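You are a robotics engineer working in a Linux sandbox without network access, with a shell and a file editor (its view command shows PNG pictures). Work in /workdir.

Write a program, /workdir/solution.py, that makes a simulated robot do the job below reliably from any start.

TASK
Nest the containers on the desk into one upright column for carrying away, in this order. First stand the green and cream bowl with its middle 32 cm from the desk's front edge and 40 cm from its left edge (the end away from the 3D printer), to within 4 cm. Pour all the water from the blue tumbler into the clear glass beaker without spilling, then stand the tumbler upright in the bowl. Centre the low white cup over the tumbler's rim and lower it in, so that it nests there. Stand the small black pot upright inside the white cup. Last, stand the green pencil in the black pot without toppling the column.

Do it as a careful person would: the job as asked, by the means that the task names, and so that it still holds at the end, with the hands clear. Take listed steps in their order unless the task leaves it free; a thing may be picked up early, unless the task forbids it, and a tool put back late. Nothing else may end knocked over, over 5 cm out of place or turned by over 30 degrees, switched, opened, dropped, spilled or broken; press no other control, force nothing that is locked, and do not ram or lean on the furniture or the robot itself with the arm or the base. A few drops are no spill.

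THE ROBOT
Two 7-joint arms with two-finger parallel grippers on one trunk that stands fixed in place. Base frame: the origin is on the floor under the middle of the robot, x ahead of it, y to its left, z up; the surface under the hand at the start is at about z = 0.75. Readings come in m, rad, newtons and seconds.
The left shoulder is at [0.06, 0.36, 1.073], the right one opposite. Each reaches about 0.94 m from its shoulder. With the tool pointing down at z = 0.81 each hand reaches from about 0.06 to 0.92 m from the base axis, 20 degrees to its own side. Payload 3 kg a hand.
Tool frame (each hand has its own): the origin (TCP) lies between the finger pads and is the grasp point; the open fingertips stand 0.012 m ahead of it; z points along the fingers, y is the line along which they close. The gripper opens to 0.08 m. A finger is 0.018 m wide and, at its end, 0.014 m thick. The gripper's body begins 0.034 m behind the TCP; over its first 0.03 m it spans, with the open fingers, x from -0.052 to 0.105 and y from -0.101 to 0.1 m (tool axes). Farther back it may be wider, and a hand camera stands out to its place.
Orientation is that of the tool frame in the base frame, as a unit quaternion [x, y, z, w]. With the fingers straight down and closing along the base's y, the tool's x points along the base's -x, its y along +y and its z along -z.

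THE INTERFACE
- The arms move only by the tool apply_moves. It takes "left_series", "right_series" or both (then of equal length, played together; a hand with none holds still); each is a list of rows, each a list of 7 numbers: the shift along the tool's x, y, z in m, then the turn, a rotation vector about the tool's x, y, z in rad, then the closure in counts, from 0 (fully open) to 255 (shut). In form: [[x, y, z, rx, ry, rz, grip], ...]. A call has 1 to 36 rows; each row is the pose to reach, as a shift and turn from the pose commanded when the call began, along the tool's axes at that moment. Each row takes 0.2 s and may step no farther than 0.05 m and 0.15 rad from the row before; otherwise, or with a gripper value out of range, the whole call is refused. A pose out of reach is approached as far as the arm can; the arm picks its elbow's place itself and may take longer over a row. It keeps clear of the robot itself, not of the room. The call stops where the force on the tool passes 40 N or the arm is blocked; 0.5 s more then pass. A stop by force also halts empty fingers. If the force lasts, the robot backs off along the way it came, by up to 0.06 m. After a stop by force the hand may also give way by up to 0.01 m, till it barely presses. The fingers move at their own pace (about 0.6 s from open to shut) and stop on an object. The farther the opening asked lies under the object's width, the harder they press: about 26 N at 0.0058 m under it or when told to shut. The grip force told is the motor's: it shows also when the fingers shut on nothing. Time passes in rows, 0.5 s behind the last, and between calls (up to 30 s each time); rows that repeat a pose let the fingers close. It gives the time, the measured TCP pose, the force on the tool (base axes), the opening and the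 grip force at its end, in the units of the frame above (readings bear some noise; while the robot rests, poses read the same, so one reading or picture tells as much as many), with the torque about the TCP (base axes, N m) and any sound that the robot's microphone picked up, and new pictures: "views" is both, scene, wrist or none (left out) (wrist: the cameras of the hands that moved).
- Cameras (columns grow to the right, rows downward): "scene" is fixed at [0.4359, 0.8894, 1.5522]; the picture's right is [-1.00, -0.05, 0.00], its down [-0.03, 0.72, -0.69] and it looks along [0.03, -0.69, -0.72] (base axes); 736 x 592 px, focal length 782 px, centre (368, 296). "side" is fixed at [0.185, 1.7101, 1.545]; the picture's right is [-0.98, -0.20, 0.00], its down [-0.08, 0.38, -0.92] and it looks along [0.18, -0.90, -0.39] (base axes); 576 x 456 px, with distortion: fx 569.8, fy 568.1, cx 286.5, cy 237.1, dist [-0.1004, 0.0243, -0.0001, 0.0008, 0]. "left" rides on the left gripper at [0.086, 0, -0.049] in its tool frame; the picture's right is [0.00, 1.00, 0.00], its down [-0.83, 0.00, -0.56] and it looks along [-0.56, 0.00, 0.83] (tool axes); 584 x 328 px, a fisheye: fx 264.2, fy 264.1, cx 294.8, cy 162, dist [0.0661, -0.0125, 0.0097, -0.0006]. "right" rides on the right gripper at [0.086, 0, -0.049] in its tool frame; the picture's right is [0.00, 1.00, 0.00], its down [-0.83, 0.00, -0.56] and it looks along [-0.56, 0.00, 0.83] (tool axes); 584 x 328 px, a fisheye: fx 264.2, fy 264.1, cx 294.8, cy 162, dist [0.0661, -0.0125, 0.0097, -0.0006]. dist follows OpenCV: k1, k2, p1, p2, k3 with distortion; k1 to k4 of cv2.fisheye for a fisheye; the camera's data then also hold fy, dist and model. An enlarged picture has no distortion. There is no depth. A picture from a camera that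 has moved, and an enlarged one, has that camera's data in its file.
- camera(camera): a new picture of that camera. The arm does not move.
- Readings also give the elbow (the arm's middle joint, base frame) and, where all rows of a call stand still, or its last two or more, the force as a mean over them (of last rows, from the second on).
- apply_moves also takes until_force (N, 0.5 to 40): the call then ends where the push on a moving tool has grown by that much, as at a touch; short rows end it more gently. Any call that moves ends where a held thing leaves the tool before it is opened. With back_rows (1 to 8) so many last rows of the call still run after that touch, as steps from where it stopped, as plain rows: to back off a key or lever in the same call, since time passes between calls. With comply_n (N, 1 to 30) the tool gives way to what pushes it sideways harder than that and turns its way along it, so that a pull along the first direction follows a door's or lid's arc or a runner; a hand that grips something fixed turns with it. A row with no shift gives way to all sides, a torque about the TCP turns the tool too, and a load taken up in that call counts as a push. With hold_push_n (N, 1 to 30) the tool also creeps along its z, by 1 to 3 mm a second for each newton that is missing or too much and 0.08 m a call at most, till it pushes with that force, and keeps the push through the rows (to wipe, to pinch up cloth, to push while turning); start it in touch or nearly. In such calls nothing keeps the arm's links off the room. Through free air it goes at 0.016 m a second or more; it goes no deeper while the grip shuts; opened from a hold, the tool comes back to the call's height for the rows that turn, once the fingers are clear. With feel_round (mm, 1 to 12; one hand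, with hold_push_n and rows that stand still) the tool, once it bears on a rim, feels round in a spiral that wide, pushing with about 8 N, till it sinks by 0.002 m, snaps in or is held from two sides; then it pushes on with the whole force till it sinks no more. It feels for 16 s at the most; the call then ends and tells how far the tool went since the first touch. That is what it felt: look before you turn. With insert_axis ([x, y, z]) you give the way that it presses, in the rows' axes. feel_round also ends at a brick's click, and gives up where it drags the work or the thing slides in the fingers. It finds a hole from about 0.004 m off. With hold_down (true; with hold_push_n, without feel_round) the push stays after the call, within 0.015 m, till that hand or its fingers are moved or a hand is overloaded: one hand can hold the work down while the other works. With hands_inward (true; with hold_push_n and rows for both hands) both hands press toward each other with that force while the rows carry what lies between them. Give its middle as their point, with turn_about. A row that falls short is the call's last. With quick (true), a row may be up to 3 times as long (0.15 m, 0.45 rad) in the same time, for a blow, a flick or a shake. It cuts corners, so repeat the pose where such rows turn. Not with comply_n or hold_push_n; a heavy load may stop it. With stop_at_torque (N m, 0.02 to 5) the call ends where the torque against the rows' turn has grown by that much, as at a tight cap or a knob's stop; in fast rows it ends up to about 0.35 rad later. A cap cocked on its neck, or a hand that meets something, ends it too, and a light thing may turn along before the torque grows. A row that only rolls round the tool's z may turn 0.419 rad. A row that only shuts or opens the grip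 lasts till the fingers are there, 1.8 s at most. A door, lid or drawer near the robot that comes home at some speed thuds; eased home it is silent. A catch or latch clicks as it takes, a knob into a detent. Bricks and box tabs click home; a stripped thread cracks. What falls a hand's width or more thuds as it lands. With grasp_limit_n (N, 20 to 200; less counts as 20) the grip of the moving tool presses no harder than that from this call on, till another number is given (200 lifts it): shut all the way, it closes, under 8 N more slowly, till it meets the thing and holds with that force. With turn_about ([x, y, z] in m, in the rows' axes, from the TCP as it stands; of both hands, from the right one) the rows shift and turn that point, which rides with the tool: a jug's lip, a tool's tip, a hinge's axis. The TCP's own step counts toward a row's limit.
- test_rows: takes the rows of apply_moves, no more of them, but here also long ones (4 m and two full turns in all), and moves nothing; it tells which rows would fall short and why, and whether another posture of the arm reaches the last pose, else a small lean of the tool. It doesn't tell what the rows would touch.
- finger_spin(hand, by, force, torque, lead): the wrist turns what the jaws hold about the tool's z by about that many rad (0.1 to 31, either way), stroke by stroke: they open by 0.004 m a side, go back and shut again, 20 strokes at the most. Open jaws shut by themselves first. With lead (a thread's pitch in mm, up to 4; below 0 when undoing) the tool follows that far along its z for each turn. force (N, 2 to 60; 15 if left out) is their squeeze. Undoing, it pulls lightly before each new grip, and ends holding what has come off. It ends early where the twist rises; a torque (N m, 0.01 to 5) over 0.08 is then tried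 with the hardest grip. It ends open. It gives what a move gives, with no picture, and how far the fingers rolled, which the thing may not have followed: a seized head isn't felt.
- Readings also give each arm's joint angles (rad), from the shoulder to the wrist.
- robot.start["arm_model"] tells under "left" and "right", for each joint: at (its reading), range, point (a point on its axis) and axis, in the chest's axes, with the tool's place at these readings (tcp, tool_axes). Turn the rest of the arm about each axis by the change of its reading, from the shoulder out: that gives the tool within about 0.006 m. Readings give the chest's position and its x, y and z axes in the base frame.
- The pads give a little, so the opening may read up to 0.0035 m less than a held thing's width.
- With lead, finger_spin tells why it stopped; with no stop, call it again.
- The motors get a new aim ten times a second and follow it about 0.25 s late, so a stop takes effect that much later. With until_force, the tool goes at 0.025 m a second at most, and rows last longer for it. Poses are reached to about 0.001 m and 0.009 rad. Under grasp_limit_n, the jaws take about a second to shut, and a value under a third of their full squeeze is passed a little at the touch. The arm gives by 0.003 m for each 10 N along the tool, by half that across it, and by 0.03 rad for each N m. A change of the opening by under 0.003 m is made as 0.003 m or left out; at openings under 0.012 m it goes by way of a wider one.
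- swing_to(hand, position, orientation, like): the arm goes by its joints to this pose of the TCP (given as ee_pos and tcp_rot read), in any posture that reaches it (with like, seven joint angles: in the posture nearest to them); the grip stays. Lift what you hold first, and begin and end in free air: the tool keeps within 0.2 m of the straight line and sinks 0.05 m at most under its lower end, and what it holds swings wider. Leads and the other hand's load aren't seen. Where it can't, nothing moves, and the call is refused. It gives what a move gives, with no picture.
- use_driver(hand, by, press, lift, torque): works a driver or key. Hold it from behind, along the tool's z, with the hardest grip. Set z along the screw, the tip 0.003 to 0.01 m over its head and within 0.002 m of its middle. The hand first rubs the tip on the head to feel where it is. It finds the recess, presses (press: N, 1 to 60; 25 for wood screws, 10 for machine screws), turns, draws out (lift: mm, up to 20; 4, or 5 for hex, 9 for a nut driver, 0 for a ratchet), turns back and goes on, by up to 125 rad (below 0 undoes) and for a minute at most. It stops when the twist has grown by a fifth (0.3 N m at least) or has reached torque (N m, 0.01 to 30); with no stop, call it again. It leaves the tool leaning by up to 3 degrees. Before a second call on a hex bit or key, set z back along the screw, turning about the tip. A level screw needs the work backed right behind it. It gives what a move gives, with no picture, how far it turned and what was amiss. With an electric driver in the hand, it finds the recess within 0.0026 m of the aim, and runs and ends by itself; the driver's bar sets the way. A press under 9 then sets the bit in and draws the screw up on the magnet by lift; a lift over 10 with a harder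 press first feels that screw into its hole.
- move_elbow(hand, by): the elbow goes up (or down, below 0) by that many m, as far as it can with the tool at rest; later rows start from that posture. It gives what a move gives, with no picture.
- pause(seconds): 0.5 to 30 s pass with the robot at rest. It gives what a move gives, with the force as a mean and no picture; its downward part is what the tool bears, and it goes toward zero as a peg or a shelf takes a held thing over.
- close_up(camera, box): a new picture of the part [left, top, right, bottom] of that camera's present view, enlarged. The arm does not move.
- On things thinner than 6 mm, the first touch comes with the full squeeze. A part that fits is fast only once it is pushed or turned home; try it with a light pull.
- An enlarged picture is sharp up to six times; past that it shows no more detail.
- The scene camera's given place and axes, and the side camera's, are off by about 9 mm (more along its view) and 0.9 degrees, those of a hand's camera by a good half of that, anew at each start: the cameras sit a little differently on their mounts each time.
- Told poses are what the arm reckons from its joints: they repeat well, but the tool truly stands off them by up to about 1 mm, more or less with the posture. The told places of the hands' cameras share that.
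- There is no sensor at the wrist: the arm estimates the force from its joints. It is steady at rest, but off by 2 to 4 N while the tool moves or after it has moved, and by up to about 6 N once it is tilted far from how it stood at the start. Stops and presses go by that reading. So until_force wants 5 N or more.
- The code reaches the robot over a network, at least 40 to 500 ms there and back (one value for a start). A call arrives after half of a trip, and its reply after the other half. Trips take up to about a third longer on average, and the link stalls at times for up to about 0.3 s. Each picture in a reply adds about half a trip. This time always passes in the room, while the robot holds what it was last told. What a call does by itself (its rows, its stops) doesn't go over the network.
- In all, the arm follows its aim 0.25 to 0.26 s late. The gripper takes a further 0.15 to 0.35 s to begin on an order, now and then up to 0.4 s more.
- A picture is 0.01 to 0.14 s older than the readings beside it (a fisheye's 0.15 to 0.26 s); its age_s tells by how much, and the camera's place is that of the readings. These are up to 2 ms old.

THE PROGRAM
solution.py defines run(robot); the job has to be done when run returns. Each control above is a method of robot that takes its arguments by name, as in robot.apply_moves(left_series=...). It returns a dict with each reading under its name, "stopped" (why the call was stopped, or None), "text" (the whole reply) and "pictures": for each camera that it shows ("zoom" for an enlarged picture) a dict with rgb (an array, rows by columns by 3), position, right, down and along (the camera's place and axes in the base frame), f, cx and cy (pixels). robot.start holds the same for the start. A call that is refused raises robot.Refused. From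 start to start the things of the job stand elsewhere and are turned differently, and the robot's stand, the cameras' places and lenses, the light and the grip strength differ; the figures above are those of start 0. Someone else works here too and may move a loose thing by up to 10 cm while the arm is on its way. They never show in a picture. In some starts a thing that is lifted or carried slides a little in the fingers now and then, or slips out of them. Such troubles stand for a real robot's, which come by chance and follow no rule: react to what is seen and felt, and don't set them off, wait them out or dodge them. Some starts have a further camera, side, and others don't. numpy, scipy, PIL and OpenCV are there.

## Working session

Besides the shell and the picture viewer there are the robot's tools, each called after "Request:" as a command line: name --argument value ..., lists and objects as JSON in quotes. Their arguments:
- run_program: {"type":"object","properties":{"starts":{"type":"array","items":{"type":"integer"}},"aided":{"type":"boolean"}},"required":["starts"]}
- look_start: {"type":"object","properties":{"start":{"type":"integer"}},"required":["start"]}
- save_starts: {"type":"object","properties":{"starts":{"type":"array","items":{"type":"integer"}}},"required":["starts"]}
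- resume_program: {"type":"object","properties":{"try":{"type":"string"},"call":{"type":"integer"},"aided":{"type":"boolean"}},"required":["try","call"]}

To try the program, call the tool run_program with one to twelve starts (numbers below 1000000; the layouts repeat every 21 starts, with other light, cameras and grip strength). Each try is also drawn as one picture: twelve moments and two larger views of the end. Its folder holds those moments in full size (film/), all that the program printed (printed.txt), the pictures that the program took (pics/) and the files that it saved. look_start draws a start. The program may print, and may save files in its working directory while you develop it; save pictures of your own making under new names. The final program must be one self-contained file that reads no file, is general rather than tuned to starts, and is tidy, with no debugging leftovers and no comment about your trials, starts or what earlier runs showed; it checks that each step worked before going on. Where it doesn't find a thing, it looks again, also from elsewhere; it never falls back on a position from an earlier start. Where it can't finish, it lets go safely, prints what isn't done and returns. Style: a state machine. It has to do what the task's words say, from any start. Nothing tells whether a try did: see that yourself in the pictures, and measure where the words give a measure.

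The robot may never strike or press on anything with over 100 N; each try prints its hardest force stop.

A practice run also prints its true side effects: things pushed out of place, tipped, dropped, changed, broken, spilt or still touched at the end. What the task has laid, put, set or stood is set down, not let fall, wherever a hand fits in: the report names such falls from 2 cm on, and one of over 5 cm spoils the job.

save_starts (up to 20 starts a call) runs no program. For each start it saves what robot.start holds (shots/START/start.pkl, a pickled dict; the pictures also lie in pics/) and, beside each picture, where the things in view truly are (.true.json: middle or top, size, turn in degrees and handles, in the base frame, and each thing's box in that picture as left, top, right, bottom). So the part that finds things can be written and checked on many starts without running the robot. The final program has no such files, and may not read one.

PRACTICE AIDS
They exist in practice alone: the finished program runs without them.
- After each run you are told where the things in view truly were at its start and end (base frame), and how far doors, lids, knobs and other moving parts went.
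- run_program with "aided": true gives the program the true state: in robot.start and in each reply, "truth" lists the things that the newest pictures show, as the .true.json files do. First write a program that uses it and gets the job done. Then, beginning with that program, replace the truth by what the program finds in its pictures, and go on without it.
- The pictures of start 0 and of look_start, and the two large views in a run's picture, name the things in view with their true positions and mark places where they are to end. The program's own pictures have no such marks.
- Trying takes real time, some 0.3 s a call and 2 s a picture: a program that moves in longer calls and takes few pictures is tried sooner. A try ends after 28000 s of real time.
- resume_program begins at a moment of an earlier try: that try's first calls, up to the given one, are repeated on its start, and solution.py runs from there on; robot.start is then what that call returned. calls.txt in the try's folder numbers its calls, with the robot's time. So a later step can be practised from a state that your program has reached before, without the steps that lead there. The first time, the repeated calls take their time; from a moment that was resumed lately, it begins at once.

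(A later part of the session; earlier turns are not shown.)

```bash
cd /workdir && cat src/d_job.py
```

```text
# --------------------------------------------------------------------------------------------
# The job

class State(Enum):
    SURVEY = auto()
    MAKE_ROOM = auto()
    PLACE_BOWL = auto()
    POUR = auto()
    STAND_TUMBLER = auto()
    NEST_CUP = auto()
    STAND_POT = auto()
    STAND_PENCIL = auto()
    INSPECT = auto()
    STAND_UP = auto()
    RECOVER = auto()
    DONE = auto()
    GIVE_UP = auto()


STACKING = {TUMBLER: State.STAND_TUMBLER, CUP: State.NEST_CUP, POT: State.STAND_POT, PENCIL: State.STAND_PENCIL}
MOST_STEPS = 50
MOST_SETBACKS = 6
MOST_REGRIPS = 3
MOST_SLIDE = 0.009
MOST_SWING = 0.02
TOUCH = 7.0
EARLY_TOUCH = 0.025
HIGH = 1.04

# Views of the desk for the left hand, which the right hand mirrors, and shifts for looking from elsewhere.
SURVEY_POSES = poses_at([(0.47, 0.22, 1.11), (0.56, 0.24, 1.10), (0.56, 0.22, 1.10), (0.52, 0.18, 1.10)],
                        np.radians([0, 0, -90, -175]), np.radians([-20, 0, -20, -14]))
SURVEY_MIRROR = 0.17
SURVEY_SHIFTS = np.array([(0, 0, 0), (0.04, -0.04, 0), (-0.04, -0.03, 0.01)])


class Job:
    """The state machine.  Each state's method gives the next state or raises a Setback.
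    A search that is left with nothing to choose from counts as a setback too."""

    def __init__(self, robot):
        self.link = Link(robot)
        self.arms = [Arm(self.link, "left"), Arm(self.link, "right")]
        self.room = Room()
        self.eyes = Eyes(self.link, self.room)
        self.planner = Planner(self.room)
        self.poured = False
        self.spilt = False
        self.surveys = 0
        self.regrips = Counter()

    def run(self):
        steps = {
            State.SURVEY: self.survey,
            State.MAKE_ROOM: self.make_room,
            State.PLACE_BOWL: self.place_bowl,
            State.POUR: self.pour,
            State.STAND_TUMBLER: lambda: self.stack(TUMBLER),
            State.NEST_CUP: lambda: self.stack(CUP),
            State.STAND_POT: lambda: self.stack(POT),
            State.STAND_PENCIL: lambda: self.stack(PENCIL),
            State.INSPECT: self.inspect,
            State.STAND_UP: self.stand_up,
            State.RECOVER: self.recover,
        }
        state, setbacks = State.SURVEY, Counter()
        for _ in range(MOST_STEPS):
            print(state.name)
            if state not in steps:
                break
            try:
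                state = steps[state]()
            except (Setback, LookupError, ValueError) as setback:
                print(f"  setback: {setback}")
                setbacks[state] += 1
                state = State.RECOVER if setbacks[state] < MOST_SETBACKS else State.GIVE_UP
        for arm in self.arms:
            with suppress(Setback):
                self.let_go(arm)
                self.park(arm)
        self.report()

    def next_state(self):
        """The first step of the job that is not done yet, if its things have been found."""
        if self.fallen():
            return State.STAND_UP
        if BOWL not in self.room.stacked:
            state, needs = State.PLACE_BOWL, [BOWL]
        elif not self.poured:
            state, needs = State.POUR, [TUMBLER, BEAKER]
        elif len(self.room.stacked) < len(COLUMN):
            shape = COLUMN[len(self.room.stacked)]
            state, needs = STACKING[shape], [shape]
        else:
            return State.INSPECT
        at_hand = [*self.room.things, *[arm.held.shape for arm in self.arms if arm.held]]
        return state if all(shape in at_hand for shape in needs) else State.GIVE_UP

    def fallen(self):
        return [shape for shape, thing in self.room.things.items() if thing.fallen]

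    def report(self):
        undone = []
        if self.room.corner is None or not self.room.bowl_is_placed():
            undone.append("the bowl is not at its place")
        if self.spilt or not self.poured:
            undone.append("the water is spilt" if self.spilt else "the water is not poured")
        undone += [f"the {shape.name} is not in the column" for shape in STACKING if shape not in self.room.stacked]
        print(f"Not done: {'; '.join(undone)}." if undone else "The column stands.")

    # ---- states

    def survey(self):
        """Look over the desk with both hands, and again from elsewhere while something is missing."""
        for _ in SURVEY_SHIFTS:
            poses = shifted(SURVEY_POSES, SURVEY_SHIFTS[self.surveys % len(SURVEY_SHIFTS)])
            mirrored = shifted(poses * [1, -1, 1, -1, 1, 1], [0, SURVEY_MIRROR, 0])
            self.surveys += 1
            views = []
            for arm in self.arms:
                self.clear_for(arm)
                self.rise(arm)
                arm.aim_opening(FULL_OPENING)
                for pose in poses if arm.side == "left" else mirrored:
                    arm.go(pose, FREE)
                    views.append(self.eyes.look(arm))
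            self.eyes.survey(views)
            if all(shape in self.room.things for shape in (*COLUMN, BEAKER)):
                break
        return self.next_state()

    def make_room(self):
        """Set aside a thing that stands on the bowl's place."""
        self.set_aside(self.in_the_way(self.bowl_place())[0])
        return State.PLACE_BOWL

    def place_bowl(self):
        foot = self.bowl_place()
        if self.in_the_way(foot):
            return State.MAKE_ROOM
        arm = self.take(BOWL, lambda arm, held: self.planner.standing_costs(arm, held, foot))
        self.put_on_desk(arm, self.bowl_place)
        if not self.room.bowl_is_placed():
            raise Setback("the bowl is not at its place")
        self.room.stacked = [BOWL]
        return self.next_state()

    def pour(self):
        arm = self.take(TUMBLER, self.planner.pouring_costs,
                        lambda arm, held: self.planner.standing_costs(arm, held, self.room.seat(TUMBLER)))
        for _ in range(4):
            beaker = self.room.things[BEAKER]
            paths, costs = self.planner.pours(arm, arm.held)
            order = self.planner.ranked(arm, paths[:, 0], costs, "pour")
            swerve, yaw = divmod(order[self.travel(arm, paths[order, 0], BRIMFUL)], len(YAWS))
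            self.eyes.refresh(self.check_grip(arm), BEAKER)
            if self.room.things[BEAKER].distance_to(beaker) < 0.006:
                break
        else:
            raise Setback("the beaker does not stay where it was seen")
        self.tip(arm, pouring_paths(arm.held, self.room.things[BEAKER], YAWS, SWERVES[swerve])[yaw])
        self.check_width(arm, arm.held)
        if shows_water(self.eyes.look(arm)):
            raise Setback("there is water left in the tumbler")
        self.poured = True
        return self.next_state()

    def stack(self, shape):
        """Put the next thing into the column."""
        def seat():
            if shape is TUMBLER and not self.room.bowl_is_placed():
                raise Setback("the bowl is no longer at its place")
            return self.room.seat(shape)

        arm = self.take(shape, lambda arm, held: self.planner.standing_costs(arm, held, seat()))
        left = self.put(arm, seat, over=self.room.stacked)
        if shape is PENCIL:
            self.room.note(left)
            self.room.stacked.append(PENCIL)
            return State.INSPECT
        view = self.eyes.look(arm)
        self.eyes.refresh(view, BOWL)
        if not self.eyes.seek_in_column([view], shape):
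            raise Setback(f"the {shape.name} is not seen in the column")
        return self.next_state()

    def inspect(self):
        """Look at the finished column from two sides, which shows where the pencil went."""
        arm = max(self.arms, key=lambda arm: arm.pose[0])
        arm.aim_opening(FULL_OPENING)
        views = []
        for yaws in np.outer([1, -1], np.radians([50, 70, 30])) * np.copysign(1, arm.pose[3]):
            self.travel(arm, poses_at(self.room.things[BOWL].foot + 0.28 * UP - 0.05 * heading(yaws), yaws, 0.0), FREE)
            views.append(self.eyes.look(arm))
            self.eyes.refresh(views[-1], BOWL)
        self.eyes.check_column(views)
        if len(self.room.stacked) < len(COLUMN):
            raise Setback("the column is not seen whole")
        return State.DONE

    def stand_up(self):
        """Bring a fallen container to a free place.  Where one grip can't right it, it is laid on its side first."""
        shape = self.fallen()[0]
        self.spilt |= shape is TUMBLER and not self.poured
        self.set_aside(shape)
        return State.SURVEY

    def recover(self):
        for arm in self.arms:
            self.let_go(arm)
        return State.SURVEY

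    # ---- places

    def bowl_place(self):
        """The place asked for, or up to 15 mm beside it where that leaves more room."""
        x, y = pose_grid(*[np.linspace(-0.015, 0.015, 7)] * 2)
        feet = self.room.on_desk(BOWL_SPOT[0] + x, BOWL_SPOT[1] + y)
        room = np.minimum(self.room.gap(as_spheres(feet), [BOWL]) - BOWL.rim_radius, 0.025)
        off = np.hypot(x, y)
        if room[off <= 0.015].max() < 0.014:
            return self.room.on_desk(*BOWL_SPOT)
        return feet[np.argmax(np.where(off <= 0.015, room - 0.3 * off, -1))]

    def in_the_way(self, foot):
        """The things of the column that a bowl standing at `foot` would come too near."""
        bowl = np.array([[*foot, BOWL.rim_radius]])
        return [shape for shape in COLUMN[1:]
                if self.room.gap(bowl, [other for other in self.room.things if other is not shape]) < 0.013]

    def room_at(self, feet, shape):
        """The gap that a thing would have around it at each place; none where the desk is not bare."""
        radius = shape.rim_radius + 0.005
        usable = self.room.within_desk(feet, radius) & is_bare(self.eyes.overview, feet, radius)
        return np.where(usable, self.room.gap(as_spheres(feet), [shape]) - shape.rim_radius, 0.0)

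    def free_place(self, shape):
        """A spot on the desk, near the thing and well clear of all else and of the bowl's place."""
        feet = self.room.on_desk(*pose_grid(np.arange(0.09, 0.40, 0.015), np.arange(-0.62, -0.1, 0.015)))
        from_bowl = np.linalg.norm(feet - self.room.on_desk(*BOWL_SPOT), axis=1) - BOWL.rim_radius - shape.rim_radius
        room = np.minimum(self.room_at(feet, shape), from_bowl)
        if room.max() < 0.025:
            raise Setback(f"there is no free place for the {shape.name}")
        thing = self.room.things[shape]
        worth = np.minimum(room, 0.06 if thing.upright else 0.11) - 0.15 * np.linalg.norm(feet - thing.foot, axis=1)
        return feet[np.argmax(np.where(room >= 0.025, worth, -1))]

    # ---- moving an arm

    def travel(self, arm, goals, pace):
        """Go to the first of the goals that has a clear way, and give its index.
        The tumbler could knock things over if it slid unnoticed, so its grip is checked on the way."""
        for index, goal in enumerate(np.array(goals, float)[:8]):
            way = self.planner.way(arm, goal)
            if way is not None:
                *first, last = legs(way, arm.pose[2]) if arm.held and arm.held.shape is TUMBLER else [way]
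                for leg in first:
                    arm.go(leg, pace)
                    self.check_grip(arm)
                arm.go(last, pace)
                return index
        raise Setback(f"the {arm.side} arm has no clear way")

    def rise(self, arm):
        """Bring a hand to the free air over the desk."""
        if arm.parked:
            arm.go(arm.gate, FREE)
        elif arm.pose[2] < HIGH:
            unwound = [0.42, 0.09 + 0.19 * arm.outward, 1.08, 0, 0, 0]
            self.travel(arm, [unwound, raised(arm.pose, 1.08 - arm.pose[2])], FREE)

    def park(self, arm):
        if not arm.parked:
            self.rise(arm)
            arm.go(np.array([arm.gate, arm.rest]), FREE)

    def clear_for(self, arm):
        for other in self.arms:
            if other is not arm:
                self.park(other)

    # ---- taking

    def approach(self, shape, stages):
        """Bring an open hand to just over a thing, looking on the way.  Gives the arm and the grip."""
        for _ in range(5):
            planned = dict(self.room.things)
            arm, pose = self.planner.best_grip(self.arms, planned[shape], stages)
            self.clear_for(arm)
            arm.aim_opening(grips(planned[shape])[1])
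            self.travel(arm, [raised(pose, HOVER)], FREE)
            for height in (0.038, None):
                self.eyes.refresh(self.eyes.look(arm), shape)
                if any(self.room.things[other].distance_to(thing) > 0.012 for other, thing in planned.items()):
                    arm.go(raised(arm.pose, pose[2] + HOVER - arm.pose[2]), CARRY)
                    break
                poses, _ = grips(self.room.things[shape])
                pose = min(poses, key=lambda grip: np.linalg.norm(grip - pose), default=pose)
                if height is None:
                    return arm, pose
                arm.go(raised(pose, height), CARRY)
        raise Setback(f"the {shape.name} does not stay where it was seen")

    def take(self, shape, *stages):
        """Grip a thing and lift it just off the desk, unless it is held already.  Gives the arm."""
        for arm in self.arms:
            if arm.held:
                return arm
        arm, pose = self.approach(shape, stages)
        planned = self.room.things[shape]
        arm.go(raised(pose, 0.033), CREEP)
        if arm.glide(pose, CREEP, until_force=TOUCH + 2) and arm.pose[2] > pose[2] + 0.002:
            raise Setback(f"the fingers met something on the way down to the {shape.name}")
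        self.eyes.refresh(self.eyes.look(arm), shape)
        if self.room.things[shape].distance_to(planned) > 0.007:
            raise Setback(f"the {shape.name} is no longer between the fingers")
        arm.set_opening(0)
        self.check_width(arm, self.room.things[shape].in_tool(arm.pose))
        arm.held = as_held(self.room.things.pop(shape), arm.pose)
        if shape is not BOWL:
            arm.held = arm.held.moved(-arm.held.middle * [0, 1, 0])
        arm.as_taken = self.eyes.look(arm)
        out = -frame(arm.pose)[:, 2] if planned.fallen else UP
        lift = CARRY_HEIGHT + (POT.height if shape is PENCIL and planned.stands else 0)
        arm.go(shifted(arm.pose, lift * out / out[2]), CREEP)
        self.check_grip(arm)
        return arm

    @staticmethod
    def holds(arm, held):
        """Whether the fingers stand as far apart as the thing between them is wide."""
        width = held.shape.height if abs(held.axis[1]) > 0.7 else 2 * held.shape.rim_radius
        least, most = (EMPTY_GRIP, 0.012) if held.shape is BOWL else (0.8 * width - 0.002, 1.1 * width + 0.005)
        return least < arm.width < most

    def check_width(self, arm, held):
        if not self.holds(arm, held):
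            raise Setback(f"the {held.shape.name} is not between the fingers")

    def check_grip(self, arm):
        """See that the held thing still sits well in the fingers.  Gives the picture."""
        self.check_width(arm, arm.held)
        view = self.eyes.look(arm)
        seen = as_slid(view)
        if seen.distance_to(view.held[0]) > MOST_SLIDE:
            self.note_slip(arm, seen.in_tool(view.pose))
        return view

    def note_slip(self, arm, held):
        """Go by how the thing sits now.  If it has moved far, it is to be set down and taken afresh."""
        moved, arm.held = held.distance_to(arm.held), held
        if moved > (MOST_SWING if held.shape is PENCIL else MOST_SLIDE):
            self.regrips[held.shape] += 1
            if self.regrips[held.shape] <= MOST_REGRIPS:
                raise Setback(f"the {held.shape.name} slid in the fingers")

    # ---- pouring and putting

    def tip(self, arm, path):
        """Tip the tumbler along the path, let it drain, and right it the same way."""
        beaker = self.room.things[BEAKER]
        try:
            arm.go(path[:DRY_POSES], POURING)
            self.eyes.refresh(self.eyes.look(arm), BEAKER)
            if self.room.things[BEAKER].distance_to(beaker) > 0.012:
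                raise Setback("the beaker is no longer under the tumbler's lip")
            arm.go(path[DRY_POSES:], POURING)
            self.link.call("pause", seconds=6.0)
        finally:
            self.link.call("pause", seconds=1.0)
            if self.holds(arm, arm.held):
                arm.go(path[np.argmin(np.linalg.norm(path - arm.pose, axis=1))::-1], BRIMFUL)

    def put(self, arm, foot, over=()):
        """Stand the held thing with its foot at the point that the function `foot` gives,
        coming down from above the things `over`.  Gives the thing as it is left."""
        shape = arm.held.shape
        pace = BRIMFUL if shape is TUMBLER and not self.poured else CARRY
        clear = max([self.room.things[other].top[2] - foot()[2] for other in over], default=0.0)
        for _ in range(4):
            planned = foot()
            goals = raised(standing_poses(arm.held, planned, YAWS), clear + CARRY_HEIGHT)
            costs = self.planner.standing_costs(arm, arm.held, planned)
            order = self.planner.ranked(arm, goals, costs, f"stand the {shape.name}")
            yaw = YAWS[order[self.travel(arm, goals[order], pace)]]
            self.check_width(arm, arm.held)
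            view = self.eyes.look(arm)
            if shape is PENCIL:
                self.note_slip(arm, as_swung(view, arm.as_taken).in_tool(view.pose))
            self.eyes.refresh(view, BOWL if over else None)
            if np.linalg.norm(foot() - planned) < 0.008:
                break
        else:
            raise Setback(f"the place for the {shape.name} does not stay where it was seen")
        seated = standing_poses(arm.held, foot(), np.array([yaw]))[0]
        arm.go(raised(seated, clear + 0.014), CREEP)
        lowest = raised(seated, -0.004)
        if TUMBLER in over:
            lowest[2] = max(lowest[2], self.room.things[TUMBLER].top[2] + 0.001 + tip_depth(seated[4]))
        arm.glide(lowest, CREEP, until_force=TOUCH)
        if arm.width > EMPTY_GRIP and arm.pose[2] > max(lowest[2], seated[2]) + EARLY_TOUCH:
            arm.go(raised(seated, clear + CARRY_HEIGHT), CREEP)
            raise Setback(f"the {shape.name} met something on the way down")
        self.check_width(arm, arm.held)
        left = arm.held.in_base(seated)
        self.release(arm)
        return left

    def put_on_desk(self, arm, foot):
        left = self.put(arm, foot)
        self.room.note(left)
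        self.eyes.refresh(self.eyes.look(arm), left.shape)

    def set_aside(self, shape):
        foot = self.free_place(shape)
        arm = self.take(shape, lambda arm, held: self.planner.standing_costs(arm, held, foot))
        self.put_on_desk(arm, lambda: foot)

    def part_with(self, arm):
        """Note that the hand's thing is no longer held, and where it left.  Gives its shape."""
        shape, arm.held = arm.held.shape, None
        self.room.last_seen[shape] = arm.pose[:3]
        return shape

    def release(self, arm):
        """Open the fingers and draw the hand back."""
        shape = self.part_with(arm)
        arm.set_opening(0.04 if shape is BOWL else arm.width + 0.018)
        pose = arm.pose
        if shape is PENCIL:
            pose = shifted(pose, -0.05 * frame(pose)[:, 2])
        arm.go(np.array([pose, raised(pose, 0.03)]), CREEP)
        arm.go(raised(pose, 0.085), CARRY)

    def set_down(self, arm):
        """Set the held thing down where it is if the desk is free there, or else where it was taken."""
        def lowered(pose):
            return raised(pose, -height_over_desk(carried(pose, arm.held.spheres())))

        thing, taken_at = arm.held.in_base(lowered(arm.pose)), arm.as_taken.pose
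        if not (thing.upright and thing.shape is not PENCIL and self.room_at(thing.foot[None], thing.shape)[0] > 0.005):
            way = self.planner.way(arm, raised(lowered(taken_at), CARRY_HEIGHT))
            if way is not None:
                arm.go(way, BRIMFUL)
                if thing.shape is PENCIL:
                    arm.held = arm.as_taken.held[0].in_tool(taken_at)  # the desk turns it level again
        arm.glide(raised(lowered(arm.pose), -0.004), CREEP, until_force=TOUCH)
        self.release(arm)

    def let_go(self, arm):
        """Set down whatever the hand still holds, open it and lift it clear."""
        if arm.pose[2] > HIGH and not arm.held:
            return
        self.link.call("pause", seconds=1.0)
        if arm.held and arm.width > EMPTY_GRIP:
            self.set_down(arm)
            return
        if arm.held:
            self.part_with(arm)
        if arm.closure == SHUT and arm.width > EMPTY_GRIP:
            arm.set_opening(arm.width + 0.018)
        arm.go(raised(arm.pose, 0.06), CARRY)


def run(robot):
    Job(robot).run()
```

```bash
cd /workdir && cat src/b2_eyes.py
```

```text
def merit(views, thing, tolerance=0.0015, count=60):
    """How well the pictures bear a thing out, from 0 to 1.  Little of it in view counts for little."""
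    found, judged = sum(view.support(thing, tolerance, count) for view in views)
    return found / np.maximum(judged, 0.3)


def evidence(views, thing, tolerance=0.0015, count=60):
    """By how much the edges that are there outweigh those that are missing."""
    found, judged = sum(view.support(thing, tolerance, count) for view in views)
    return found - 0.5 * judged


def in_view(views, thing):
    """How many whole outlines of a thing the pictures could show."""
    return sum(view.support(thing, 0.0015, 60)[1] for view in views)


def refit(views, thing, freedom, tolerance=0.004):
    return fit(views, [thing], freedom, [1.5 * tolerance, tolerance, 0.002, 0.001])[0]


def best_of(views, candidates, tolerance, freedom):
    """The candidate that suits the pictures best, once the likeliest few have been fitted."""
    scores = evidence(views, candidates, tolerance, 24)
    finds = []
    for _ in range(4):
        index = np.argmax(scores)
        guess = Thing(candidates.shape, candidates.foot[index], candidates.axis[index])
        finds.append(refit(views, guess, freedom, tolerance))
        scores[candidates.distance_to(guess) < 3 * tolerance] = -np.inf
    return max(finds, key=lambda thing: evidence(views, thing))


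def standing_at(shape, feet):
    return Thing(shape, feet, np.broadcast_to(UP, feet.shape))


def tone_map(views, tone, points):
    """The tone at points in the room, as the views agree on it; the median where none tells."""
    agreed = np.ma.median(np.ma.masked_invalid([view.sample(tone, view.project(points)) for view in views]), axis=0)
    return agreed.filled(np.nan_to_num(np.ma.median(agreed)))


def is_bare(views, feet, radius):
    """Whether nothing flat and light lies within the radius of each point."""
    around = radius * np.multiply.outer([0, 0.6, 1.2], heading(np.linspace(0, 2 * np.pi, 12))).reshape(-1, 3)
    tone = tone_map(views, GLASS, feet[:, None] + around)
    return tone.max(1) < np.median(tone) + 6


def patch(thing, radii, heights):
    """Points on rings around an upright thing's axis."""
    radius, height, angle = pose_grid(radii, heights, np.linspace(0, 2 * np.pi, 24, endpoint=False))
    return thing.foot + np.outer(height, UP) + radius[:, None] * heading(angle)


def contrast(views, tone, points, share, ground):
    """By how much the given share of the points exceeds the ground in a tone; not a number if unseen."""
    contrasts = []
    for view in views:
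        own, other = (view.sample(tone, view.project(where)) for where in (points, ground))
        if np.isfinite(own).mean() > 0.5 and np.isfinite(other).mean() > 0.15:
            contrasts.append(np.nanquantile(own, 1 - share) - np.nanmedian(other))
    return np.median(contrasts) if contrasts else np.nan


def shows_in(views, thing, bowl):
    """Whether a container's sign is seen at its place in the column."""
    radii, heights, tone, share, least = SIGNS[thing.shape]
    inside = patch(bowl, [0.05, 0.06, 0.07], [BOWL.height])
    return contrast(views, tone, patch(thing, radii, heights), share, inside) > least


def right_way_up(views, pot):
    """A vertical pot, turned so that its top is the end where the dark mouth is."""
    standing = pot if pot.upright else pot.reversed()
    darkness = contrast(views, BLACK, patch(standing, *SIGNS[POT][:2]), 0.3, patch(standing, [0.05, 0.065, 0.08], [0]))
    return standing.reversed() if darkness < MOUTH_DARKNESS else standing


def shows_water(view):
    """Whether a water surface is seen in the held tumbler."""
    tumbler, views = view.held[0], [view.without()]
    levels = standing_at(WATER, tumbler.foot + np.outer(np.arange(0.015, 0.075, 0.0015), tumbler.axis))
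    return merit(views, best_of(views, levels, 0.002, FLOATING)) > 0.57


def as_slid(view):
    """A held container as it sits now: it may have slid down, and along the pads."""
    held = view.held[0]
    if held.shape not in CONTAINERS or not held.upright:
        return held
    down, along = pose_grid(np.arange(0, 0.031, 0.002), np.arange(-0.016, 0.017, 0.002))
    shifts = np.outer(along, heading(view.pose[3])) - np.outer(down, UP)
    scores = merit([view], Thing(held.shape, held.foot + shifts, held.axis + 0 * shifts), 0.002, 80)
    return held.moved(shifts[np.argmax(scores - 5 * np.hypot(down, along))])


def paint_end(view):
    """The pixel row at which the green paint ends toward the foot of the held pencil."""
    pencil = view.held[0]
    line = pencil.foot + np.outer(np.arange(-0.04, 0.07, 0.0003), pencil.axis)
    pixels = view.project(line + np.multiply.outer([-0.002, 0, 0.002], frame(view.pose)[:, 1])[:, None])
    green = np.minimum(view.sample(GREEN_OVER_RED, pixels), view.sample(GREEN_OVER_BLUE, pixels)).max(0)
    return pixels[1, np.argmin(np.nancumsum(np.clip(green, 0, 0.8) - 0.4)), 1]


def as_swung(view, as_taken):
    """The held pencil as it sits now.  One that was taken lying may have swung down about the pads."""
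    pencil, taken, axes = view.held[0], as_taken.held[0], frame(view.pose)
    if taken.stands:
        return pencil
    angles = np.radians(np.arange(0, 40, 0.5)) * np.sign(pencil.axis @ axes[:, 0])
    swings = [pencil.moved(0, rotation, view.pose[:3]) for rotation in turn(axes[:, 1], angles)]
    row = as_taken.project(taken.foot + UNPAINTED * taken.axis)[1] + paint_end(view) - paint_end(as_taken)
    return min(swings, key=lambda swung: abs(view.project(swung.foot + UNPAINTED * swung.axis)[1] - row))


class Eyes:
    """Keeps the room up to date from the pictures of the hand cameras."""

    def __init__(self, link, room):
        self.link, self.room = link, room
        self.mounts = {"left": np.zeros(6), "right": np.zeros(6)}
        self.overview = []

    def look(self, arm):
        picture = self.link.call("camera", camera=arm.side)["pictures"][arm.side]
        return View(picture, self.mounts[arm.side], arm.pose, arm.width, arm.held)

    def screened(self, views, shape, over_bowl=False):
        """The views without the things that could hide a thing, or be taken for it."""
        others = [thing for other, thing in self.room.things.items()
                  if other is not shape and not (over_bowl and other in self.room.stacked)]
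        tower = Thing(TOWER, self.room.on_desk(*TOWER_SPOT), UP)
        return [view.without([*others, tower, *view.held]) for view in views]

    # ---- the whole desk

    def calibrate(self, views):
        """Correct the cameras' mounts on the finger pads and on the three things that show best."""
        feet = np.column_stack(pose_grid(np.arange(0.25, 1.0, 0.01), np.arange(-0.45, 0.56, 0.01), DESK_Z))
        marks = []
        for shape in (BOWL, TUMBLER, CUP):
            found, judged = sum(view.without(marks).support(standing_at(shape, feet), 0.012, 20) for view in views)
            marks.append(Thing(shape, feet[np.argmax(found / (judged + 0.5))], UP))
        for mount in self.mounts.values():
            mount[:] = 0
        tolerances = [0.02, 0.014, 0.01, 0.007, 0.005, 0.003, 0.002, 0.001]
        marks = fit(views, marks, 4 * STANDING, tolerances, [*self.mounts.values()])
        marks = [mark for mark in marks if merit([view.without() for view in views], mark) > CLEAR]
        if len(marks) < 2:
            raise Setback("too little is seen to calibrate the cameras")
        self.room.things = {mark.shape: mark for mark in marks}

    def find_desk(self, views):
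        """Find the front and left edges: going outward, the first straight lines where the dark top ends."""
        views = [view.without() for view in views]

        def first_edge(angles, outward, offsets, span):
            normals = heading(angles + outward)[:, None, None]
            points = DESK_Z * UP + offsets[:, None, None] * normals + span[:, None] * np.cross(UP, normals)
            drops = np.ma.masked_invalid([view.edges(BLACK, points, normals, 0, 0)[0][..., 0] for view in views])
            clarity = np.median(np.tanh(drops / 2).mean(0).filled(0), -1)
            clarity[:, 10:] -= np.maximum.accumulate(np.maximum(clarity.max(0), 0))[:-10]
            row, column = np.unravel_index(np.argmax(clarity), clarity.shape)
            if clarity[row, column] < 0.2:
                raise Setback("the desk's edges are not found")
            return angles[row], offsets[column] + DESK_CHAMFER

        angle, front = first_edge(np.radians(np.arange(-8, 8.1, 0.5)), np.pi,
                                  np.arange(-0.55, -0.22, 0.002), np.linspace(-0.35, 0.25, 30))
        _, left = first_edge(np.array([angle]), np.pi / 2,
                             np.arange(0.25, 0.65, 0.002), front - np.linspace(0.03, 0.5, 30))
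        self.room.desk_axes = turn(UP, angle)
        self.room.corner = self.room.desk_axes @ [-front, left, DESK_Z]

    def survey(self, views):
        """Find everything afresh.  What is not found is left out of the room."""
        room, last_seen = self.room, dict(self.room.last_seen)
        if room.corner is None:
            self.calibrate(views)
            self.find_desk(views)
        for shape in [shape for shape in room.things if shape not in room.stacked[1:]]:
            if room.things[shape].fallen or not self.confirm(views, shape):
                del room.things[shape]
        if BOWL not in room.things:
            room.things = {shape: thing for shape, thing in room.things.items() if shape not in room.stacked}
            room.stacked = []
            self.seek(views, BOWL)
        if BOWL in room.things:
            self.check_column(views)
        for shape in (TUMBLER, CUP, BOTTLE, PENCIL, POT, BEAKER):
            if shape not in room.things:
                self.seek(views, shape)
                if shape in CONTAINERS and shape in last_seen:
                    self.seek_fallen(views, shape, last_seen[shape])
        if POT in room.things and POT not in room.stacked and room.things[POT].vertical:
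            room.note(right_way_up(self.screened(views, POT), room.things[POT]))
        self.overview = [view.without(room.things.values()) for view in views]

    # ---- things on the desk

    def free_grid(self, shape, spacing, near, radius):
        """A grid over the desk, and which of its points are free for a thing: all, or those near a point."""
        x, y = np.meshgrid(*[np.arange(0.01, size, spacing) for size in DESK_SIZE])
        grid = self.room.on_desk(x, -y)
        free = self.room.gap(as_spheres(grid), [shape]) > shape.foot_radius - 0.012
        return grid, free if near is None else free & (np.linalg.norm((grid - near)[..., :2], axis=-1) < radius)

    def search_standing(self, views, shape, near, radius, upside_down=False):
        grid, free = self.free_grid(shape, 0.006, near, radius)
        candidates = standing_at(shape, grid[free])
        return best_of(views, candidates.reversed() if upside_down else candidates, 0.005, STANDING)

    def search_lying(self, views, shape, near, radius):
        """Try all headings at the points where the thing's tone stands out, or where its edges are dense."""
        spacing = 0.004
        grid, free = self.free_grid(shape, spacing, near, radius)
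        middles = grid + shape.radius_at(shape.height / 2) * UP
        if shape is POT:
            free[free] = is_bare(views, grid[free], shape.height / 2)
            edges = [np.tanh(np.hypot(*np.gradient(view.sample(BLACK, view.project(middles))))) for view in views]
            density = np.ma.masked_invalid(edges).mean(0).filled(0)
            relief = ndimage.uniform_filter(density, int(2.5 * shape.rim_radius / spacing))
        else:
            relief = ndimage.white_tophat(tone_map(views, shape.tone, middles), int(3 * shape.rim_radius / spacing) + 3)
        headings = np.linspace(0, np.pi if shape is PENCIL else 2 * np.pi, 30)
        index, yaw = pose_grid(np.argsort(relief[free])[-300:], headings)
        axes = unit(heading(yaw) + (shape.rim_radius - shape.foot_radius) / shape.height * UP)
        return best_of(views, Thing(shape, middles[free][index] - shape.height / 2 * axes, axes), 0.004, LYING)

    def search_at_bowl(self, views, shape, radii, heights, tilts):
        """Try a thing all round the bowl, with its middle and its outward tilt within the given ranges."""
        bearing, out, height, tilt = pose_grid(np.radians(np.arange(0, 360, 6)), np.arange(*radii, 0.007),
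                                               np.arange(*heights, 0.007), np.radians(np.arange(*tilts, 15)))
        middles = self.room.things[BOWL].foot + out[:, None] * heading(bearing) + np.outer(height, UP)
        axes = leaning(tilt, bearing)
        return best_of(views, Thing(shape, middles - shape.height / 2 * axes, axes), 0.005, PERCHED)

    def seek(self, views, shape, near=None, least=LIKELY):
        """Look for a thing, anywhere or near a point, and note it in the room.  Tells whether it is found."""
        views = self.screened(views, shape)
        found = (self.search_lying if shape is PENCIL else self.search_standing)(views, shape, near, MOVED_RADIUS)
        if merit(views, found) > least:
            self.room.note(found)
        return self.room.things.get(shape) is found

    def seek_fallen(self, views, shape, near):
        """Note a container as fallen if the pictures bear that out better than that it stands."""
        room = self.room
        on_desk = self.screened(views, shape)
        lying = self.search_lying(on_desk, shape, near, FALLEN_RADIUS)
        if shape is POT and dot(lying.axis, lying.middle - room.on_desk(*BOWL_SPOT)) < 0:
            lying = lying.reversed()  # both ends look alike; what glances off the bowl tips away from it
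        upended = self.search_standing(on_desk, shape, near, FALLEN_RADIUS, upside_down=True)
        finds = [(on_desk, lying), (on_desk, upended)]
        if TUMBLER in room.stacked:
            for screened, ranges in ((on_desk, AGAINST_BOWL), (self.screened(views, shape, over_bowl=True), ON_BOWL)):
                propped = self.search_at_bowl(screened, shape, *ranges)
                if merit(screened, propped) > CERTAIN:
                    finds.append((screened, propped))
        best = max(finds, key=lambda find: evidence(*find))
        if evidence(*best) > max(FALLEN_EVIDENCE, evidence(on_desk, room.things[shape]) if shape in room.things else 0):
            room.note(best[1])

    def confirm(self, views, shape):
        """Whether a thing is where the room has it, as far as the views tell.  Corrects its place."""
        known = self.room.things[shape]
        over_bowl = self.room.over_bowl(known)
        screened = self.screened(views, shape, over_bowl)
        if shape is PENCIL and known.stands:
            known = replace(known, shape=PENCIL_OVER_POT)
        if in_view(screened, known) < 0.3:
            return True
        freedom = PERCHED if over_bowl and shape is not BOWL else STANDING if known.vertical else LYING
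        fitted = refit(screened, known, freedom)
        score = merit(screened, fitted)
        if score > LIKELY:
            self.room.note(replace(fitted, shape=shape))
        if score > CLEAR:
            return True
        found_nearby = not known.fallen and self.seek(views, shape, known.middle, max(score + 0.15, LIKELY))
        return found_nearby or score > DOUBTFUL

    def refresh(self, view, focus=None):
        """Find the thing in focus anew, and follow any other loose thing that has plainly been moved."""
        if focus and not self.confirm([view], focus):
            raise Setback(f"the {focus.name} is not where it was")
        for shape, thing in list(self.room.things.items()):
            if shape is not focus and shape not in self.room.stacked:
                screened = self.screened([view], shape)
                if in_view(screened, thing) > 0.8 and merit(screened, thing, 0.004) < DOUBTFUL:
                    self.seek([view], shape, thing.middle, 0.8)

    # ---- things in the column

    def seek_in_column(self, views, shape, known=None):
        """Whether the next container rests in the column.  If so, it is noted in the room."""
        seat = self.room.seat(shape)
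        views = self.screened(views, shape, over_bowl=True)
        found = known or Thing(shape, seat, UP)
        if shape is TUMBLER and not known:
            across = np.linspace(-0.015, 0.015, 11)
            candidates = standing_at(shape, seat + np.column_stack(pose_grid(across, across, 0)))
            found = best_of(views, candidates, 0.003, STANDING)
        if not shows_in(views, found, self.room.things[BOWL]):
            return False
        self.room.note(found)
        self.room.stacked.append(shape)
        return True

    def seek_standing_pencil(self, views):
        """Note a pencil that sticks out of the cup.  It is part of the column if it passes through the pot's mouth."""
        views = self.screened(views, PENCIL, over_bowl=True)
        across = np.linspace(-0.021, 0.021, 7)
        x, y, lean, yaw = pose_grid(across, across, np.radians(range(0, 41, 4)), np.radians(range(0, 360, 10)))
        feet = self.room.seat(PENCIL) + np.column_stack([x, y, 0 * x])
        found = best_of(views, Thing(PENCIL_OVER_POT, feet, leaning(lean, yaw)), 0.003, LEANING)
        if merit(views, found) > LIKELY:
            self.room.note(replace(found, shape=PENCIL))
            to_mouth = self.room.things[POT].top - found.foot
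            if np.linalg.norm(to_mouth - to_mouth[2] / found.axis[2] * found.axis) < BESIDE_POT:
                self.room.stacked.append(PENCIL)

    def check_column(self, views):
        """Note how much of the column stands.  What is missed there is left out of the room."""
        room = self.room
        known = {shape: room.things.pop(shape) for shape in room.stacked[1:]}
        room.stacked = [BOWL]
        for shape in CONTAINERS:
            if shape in room.things or not self.seek_in_column(views, shape, known.get(shape)):
                break
        if POT in room.stacked and PENCIL not in room.things:
            self.seek_standing_pencil(views)
        if room.stacked == [BOWL] and not room.bowl_is_placed():
            room.stacked = []
```

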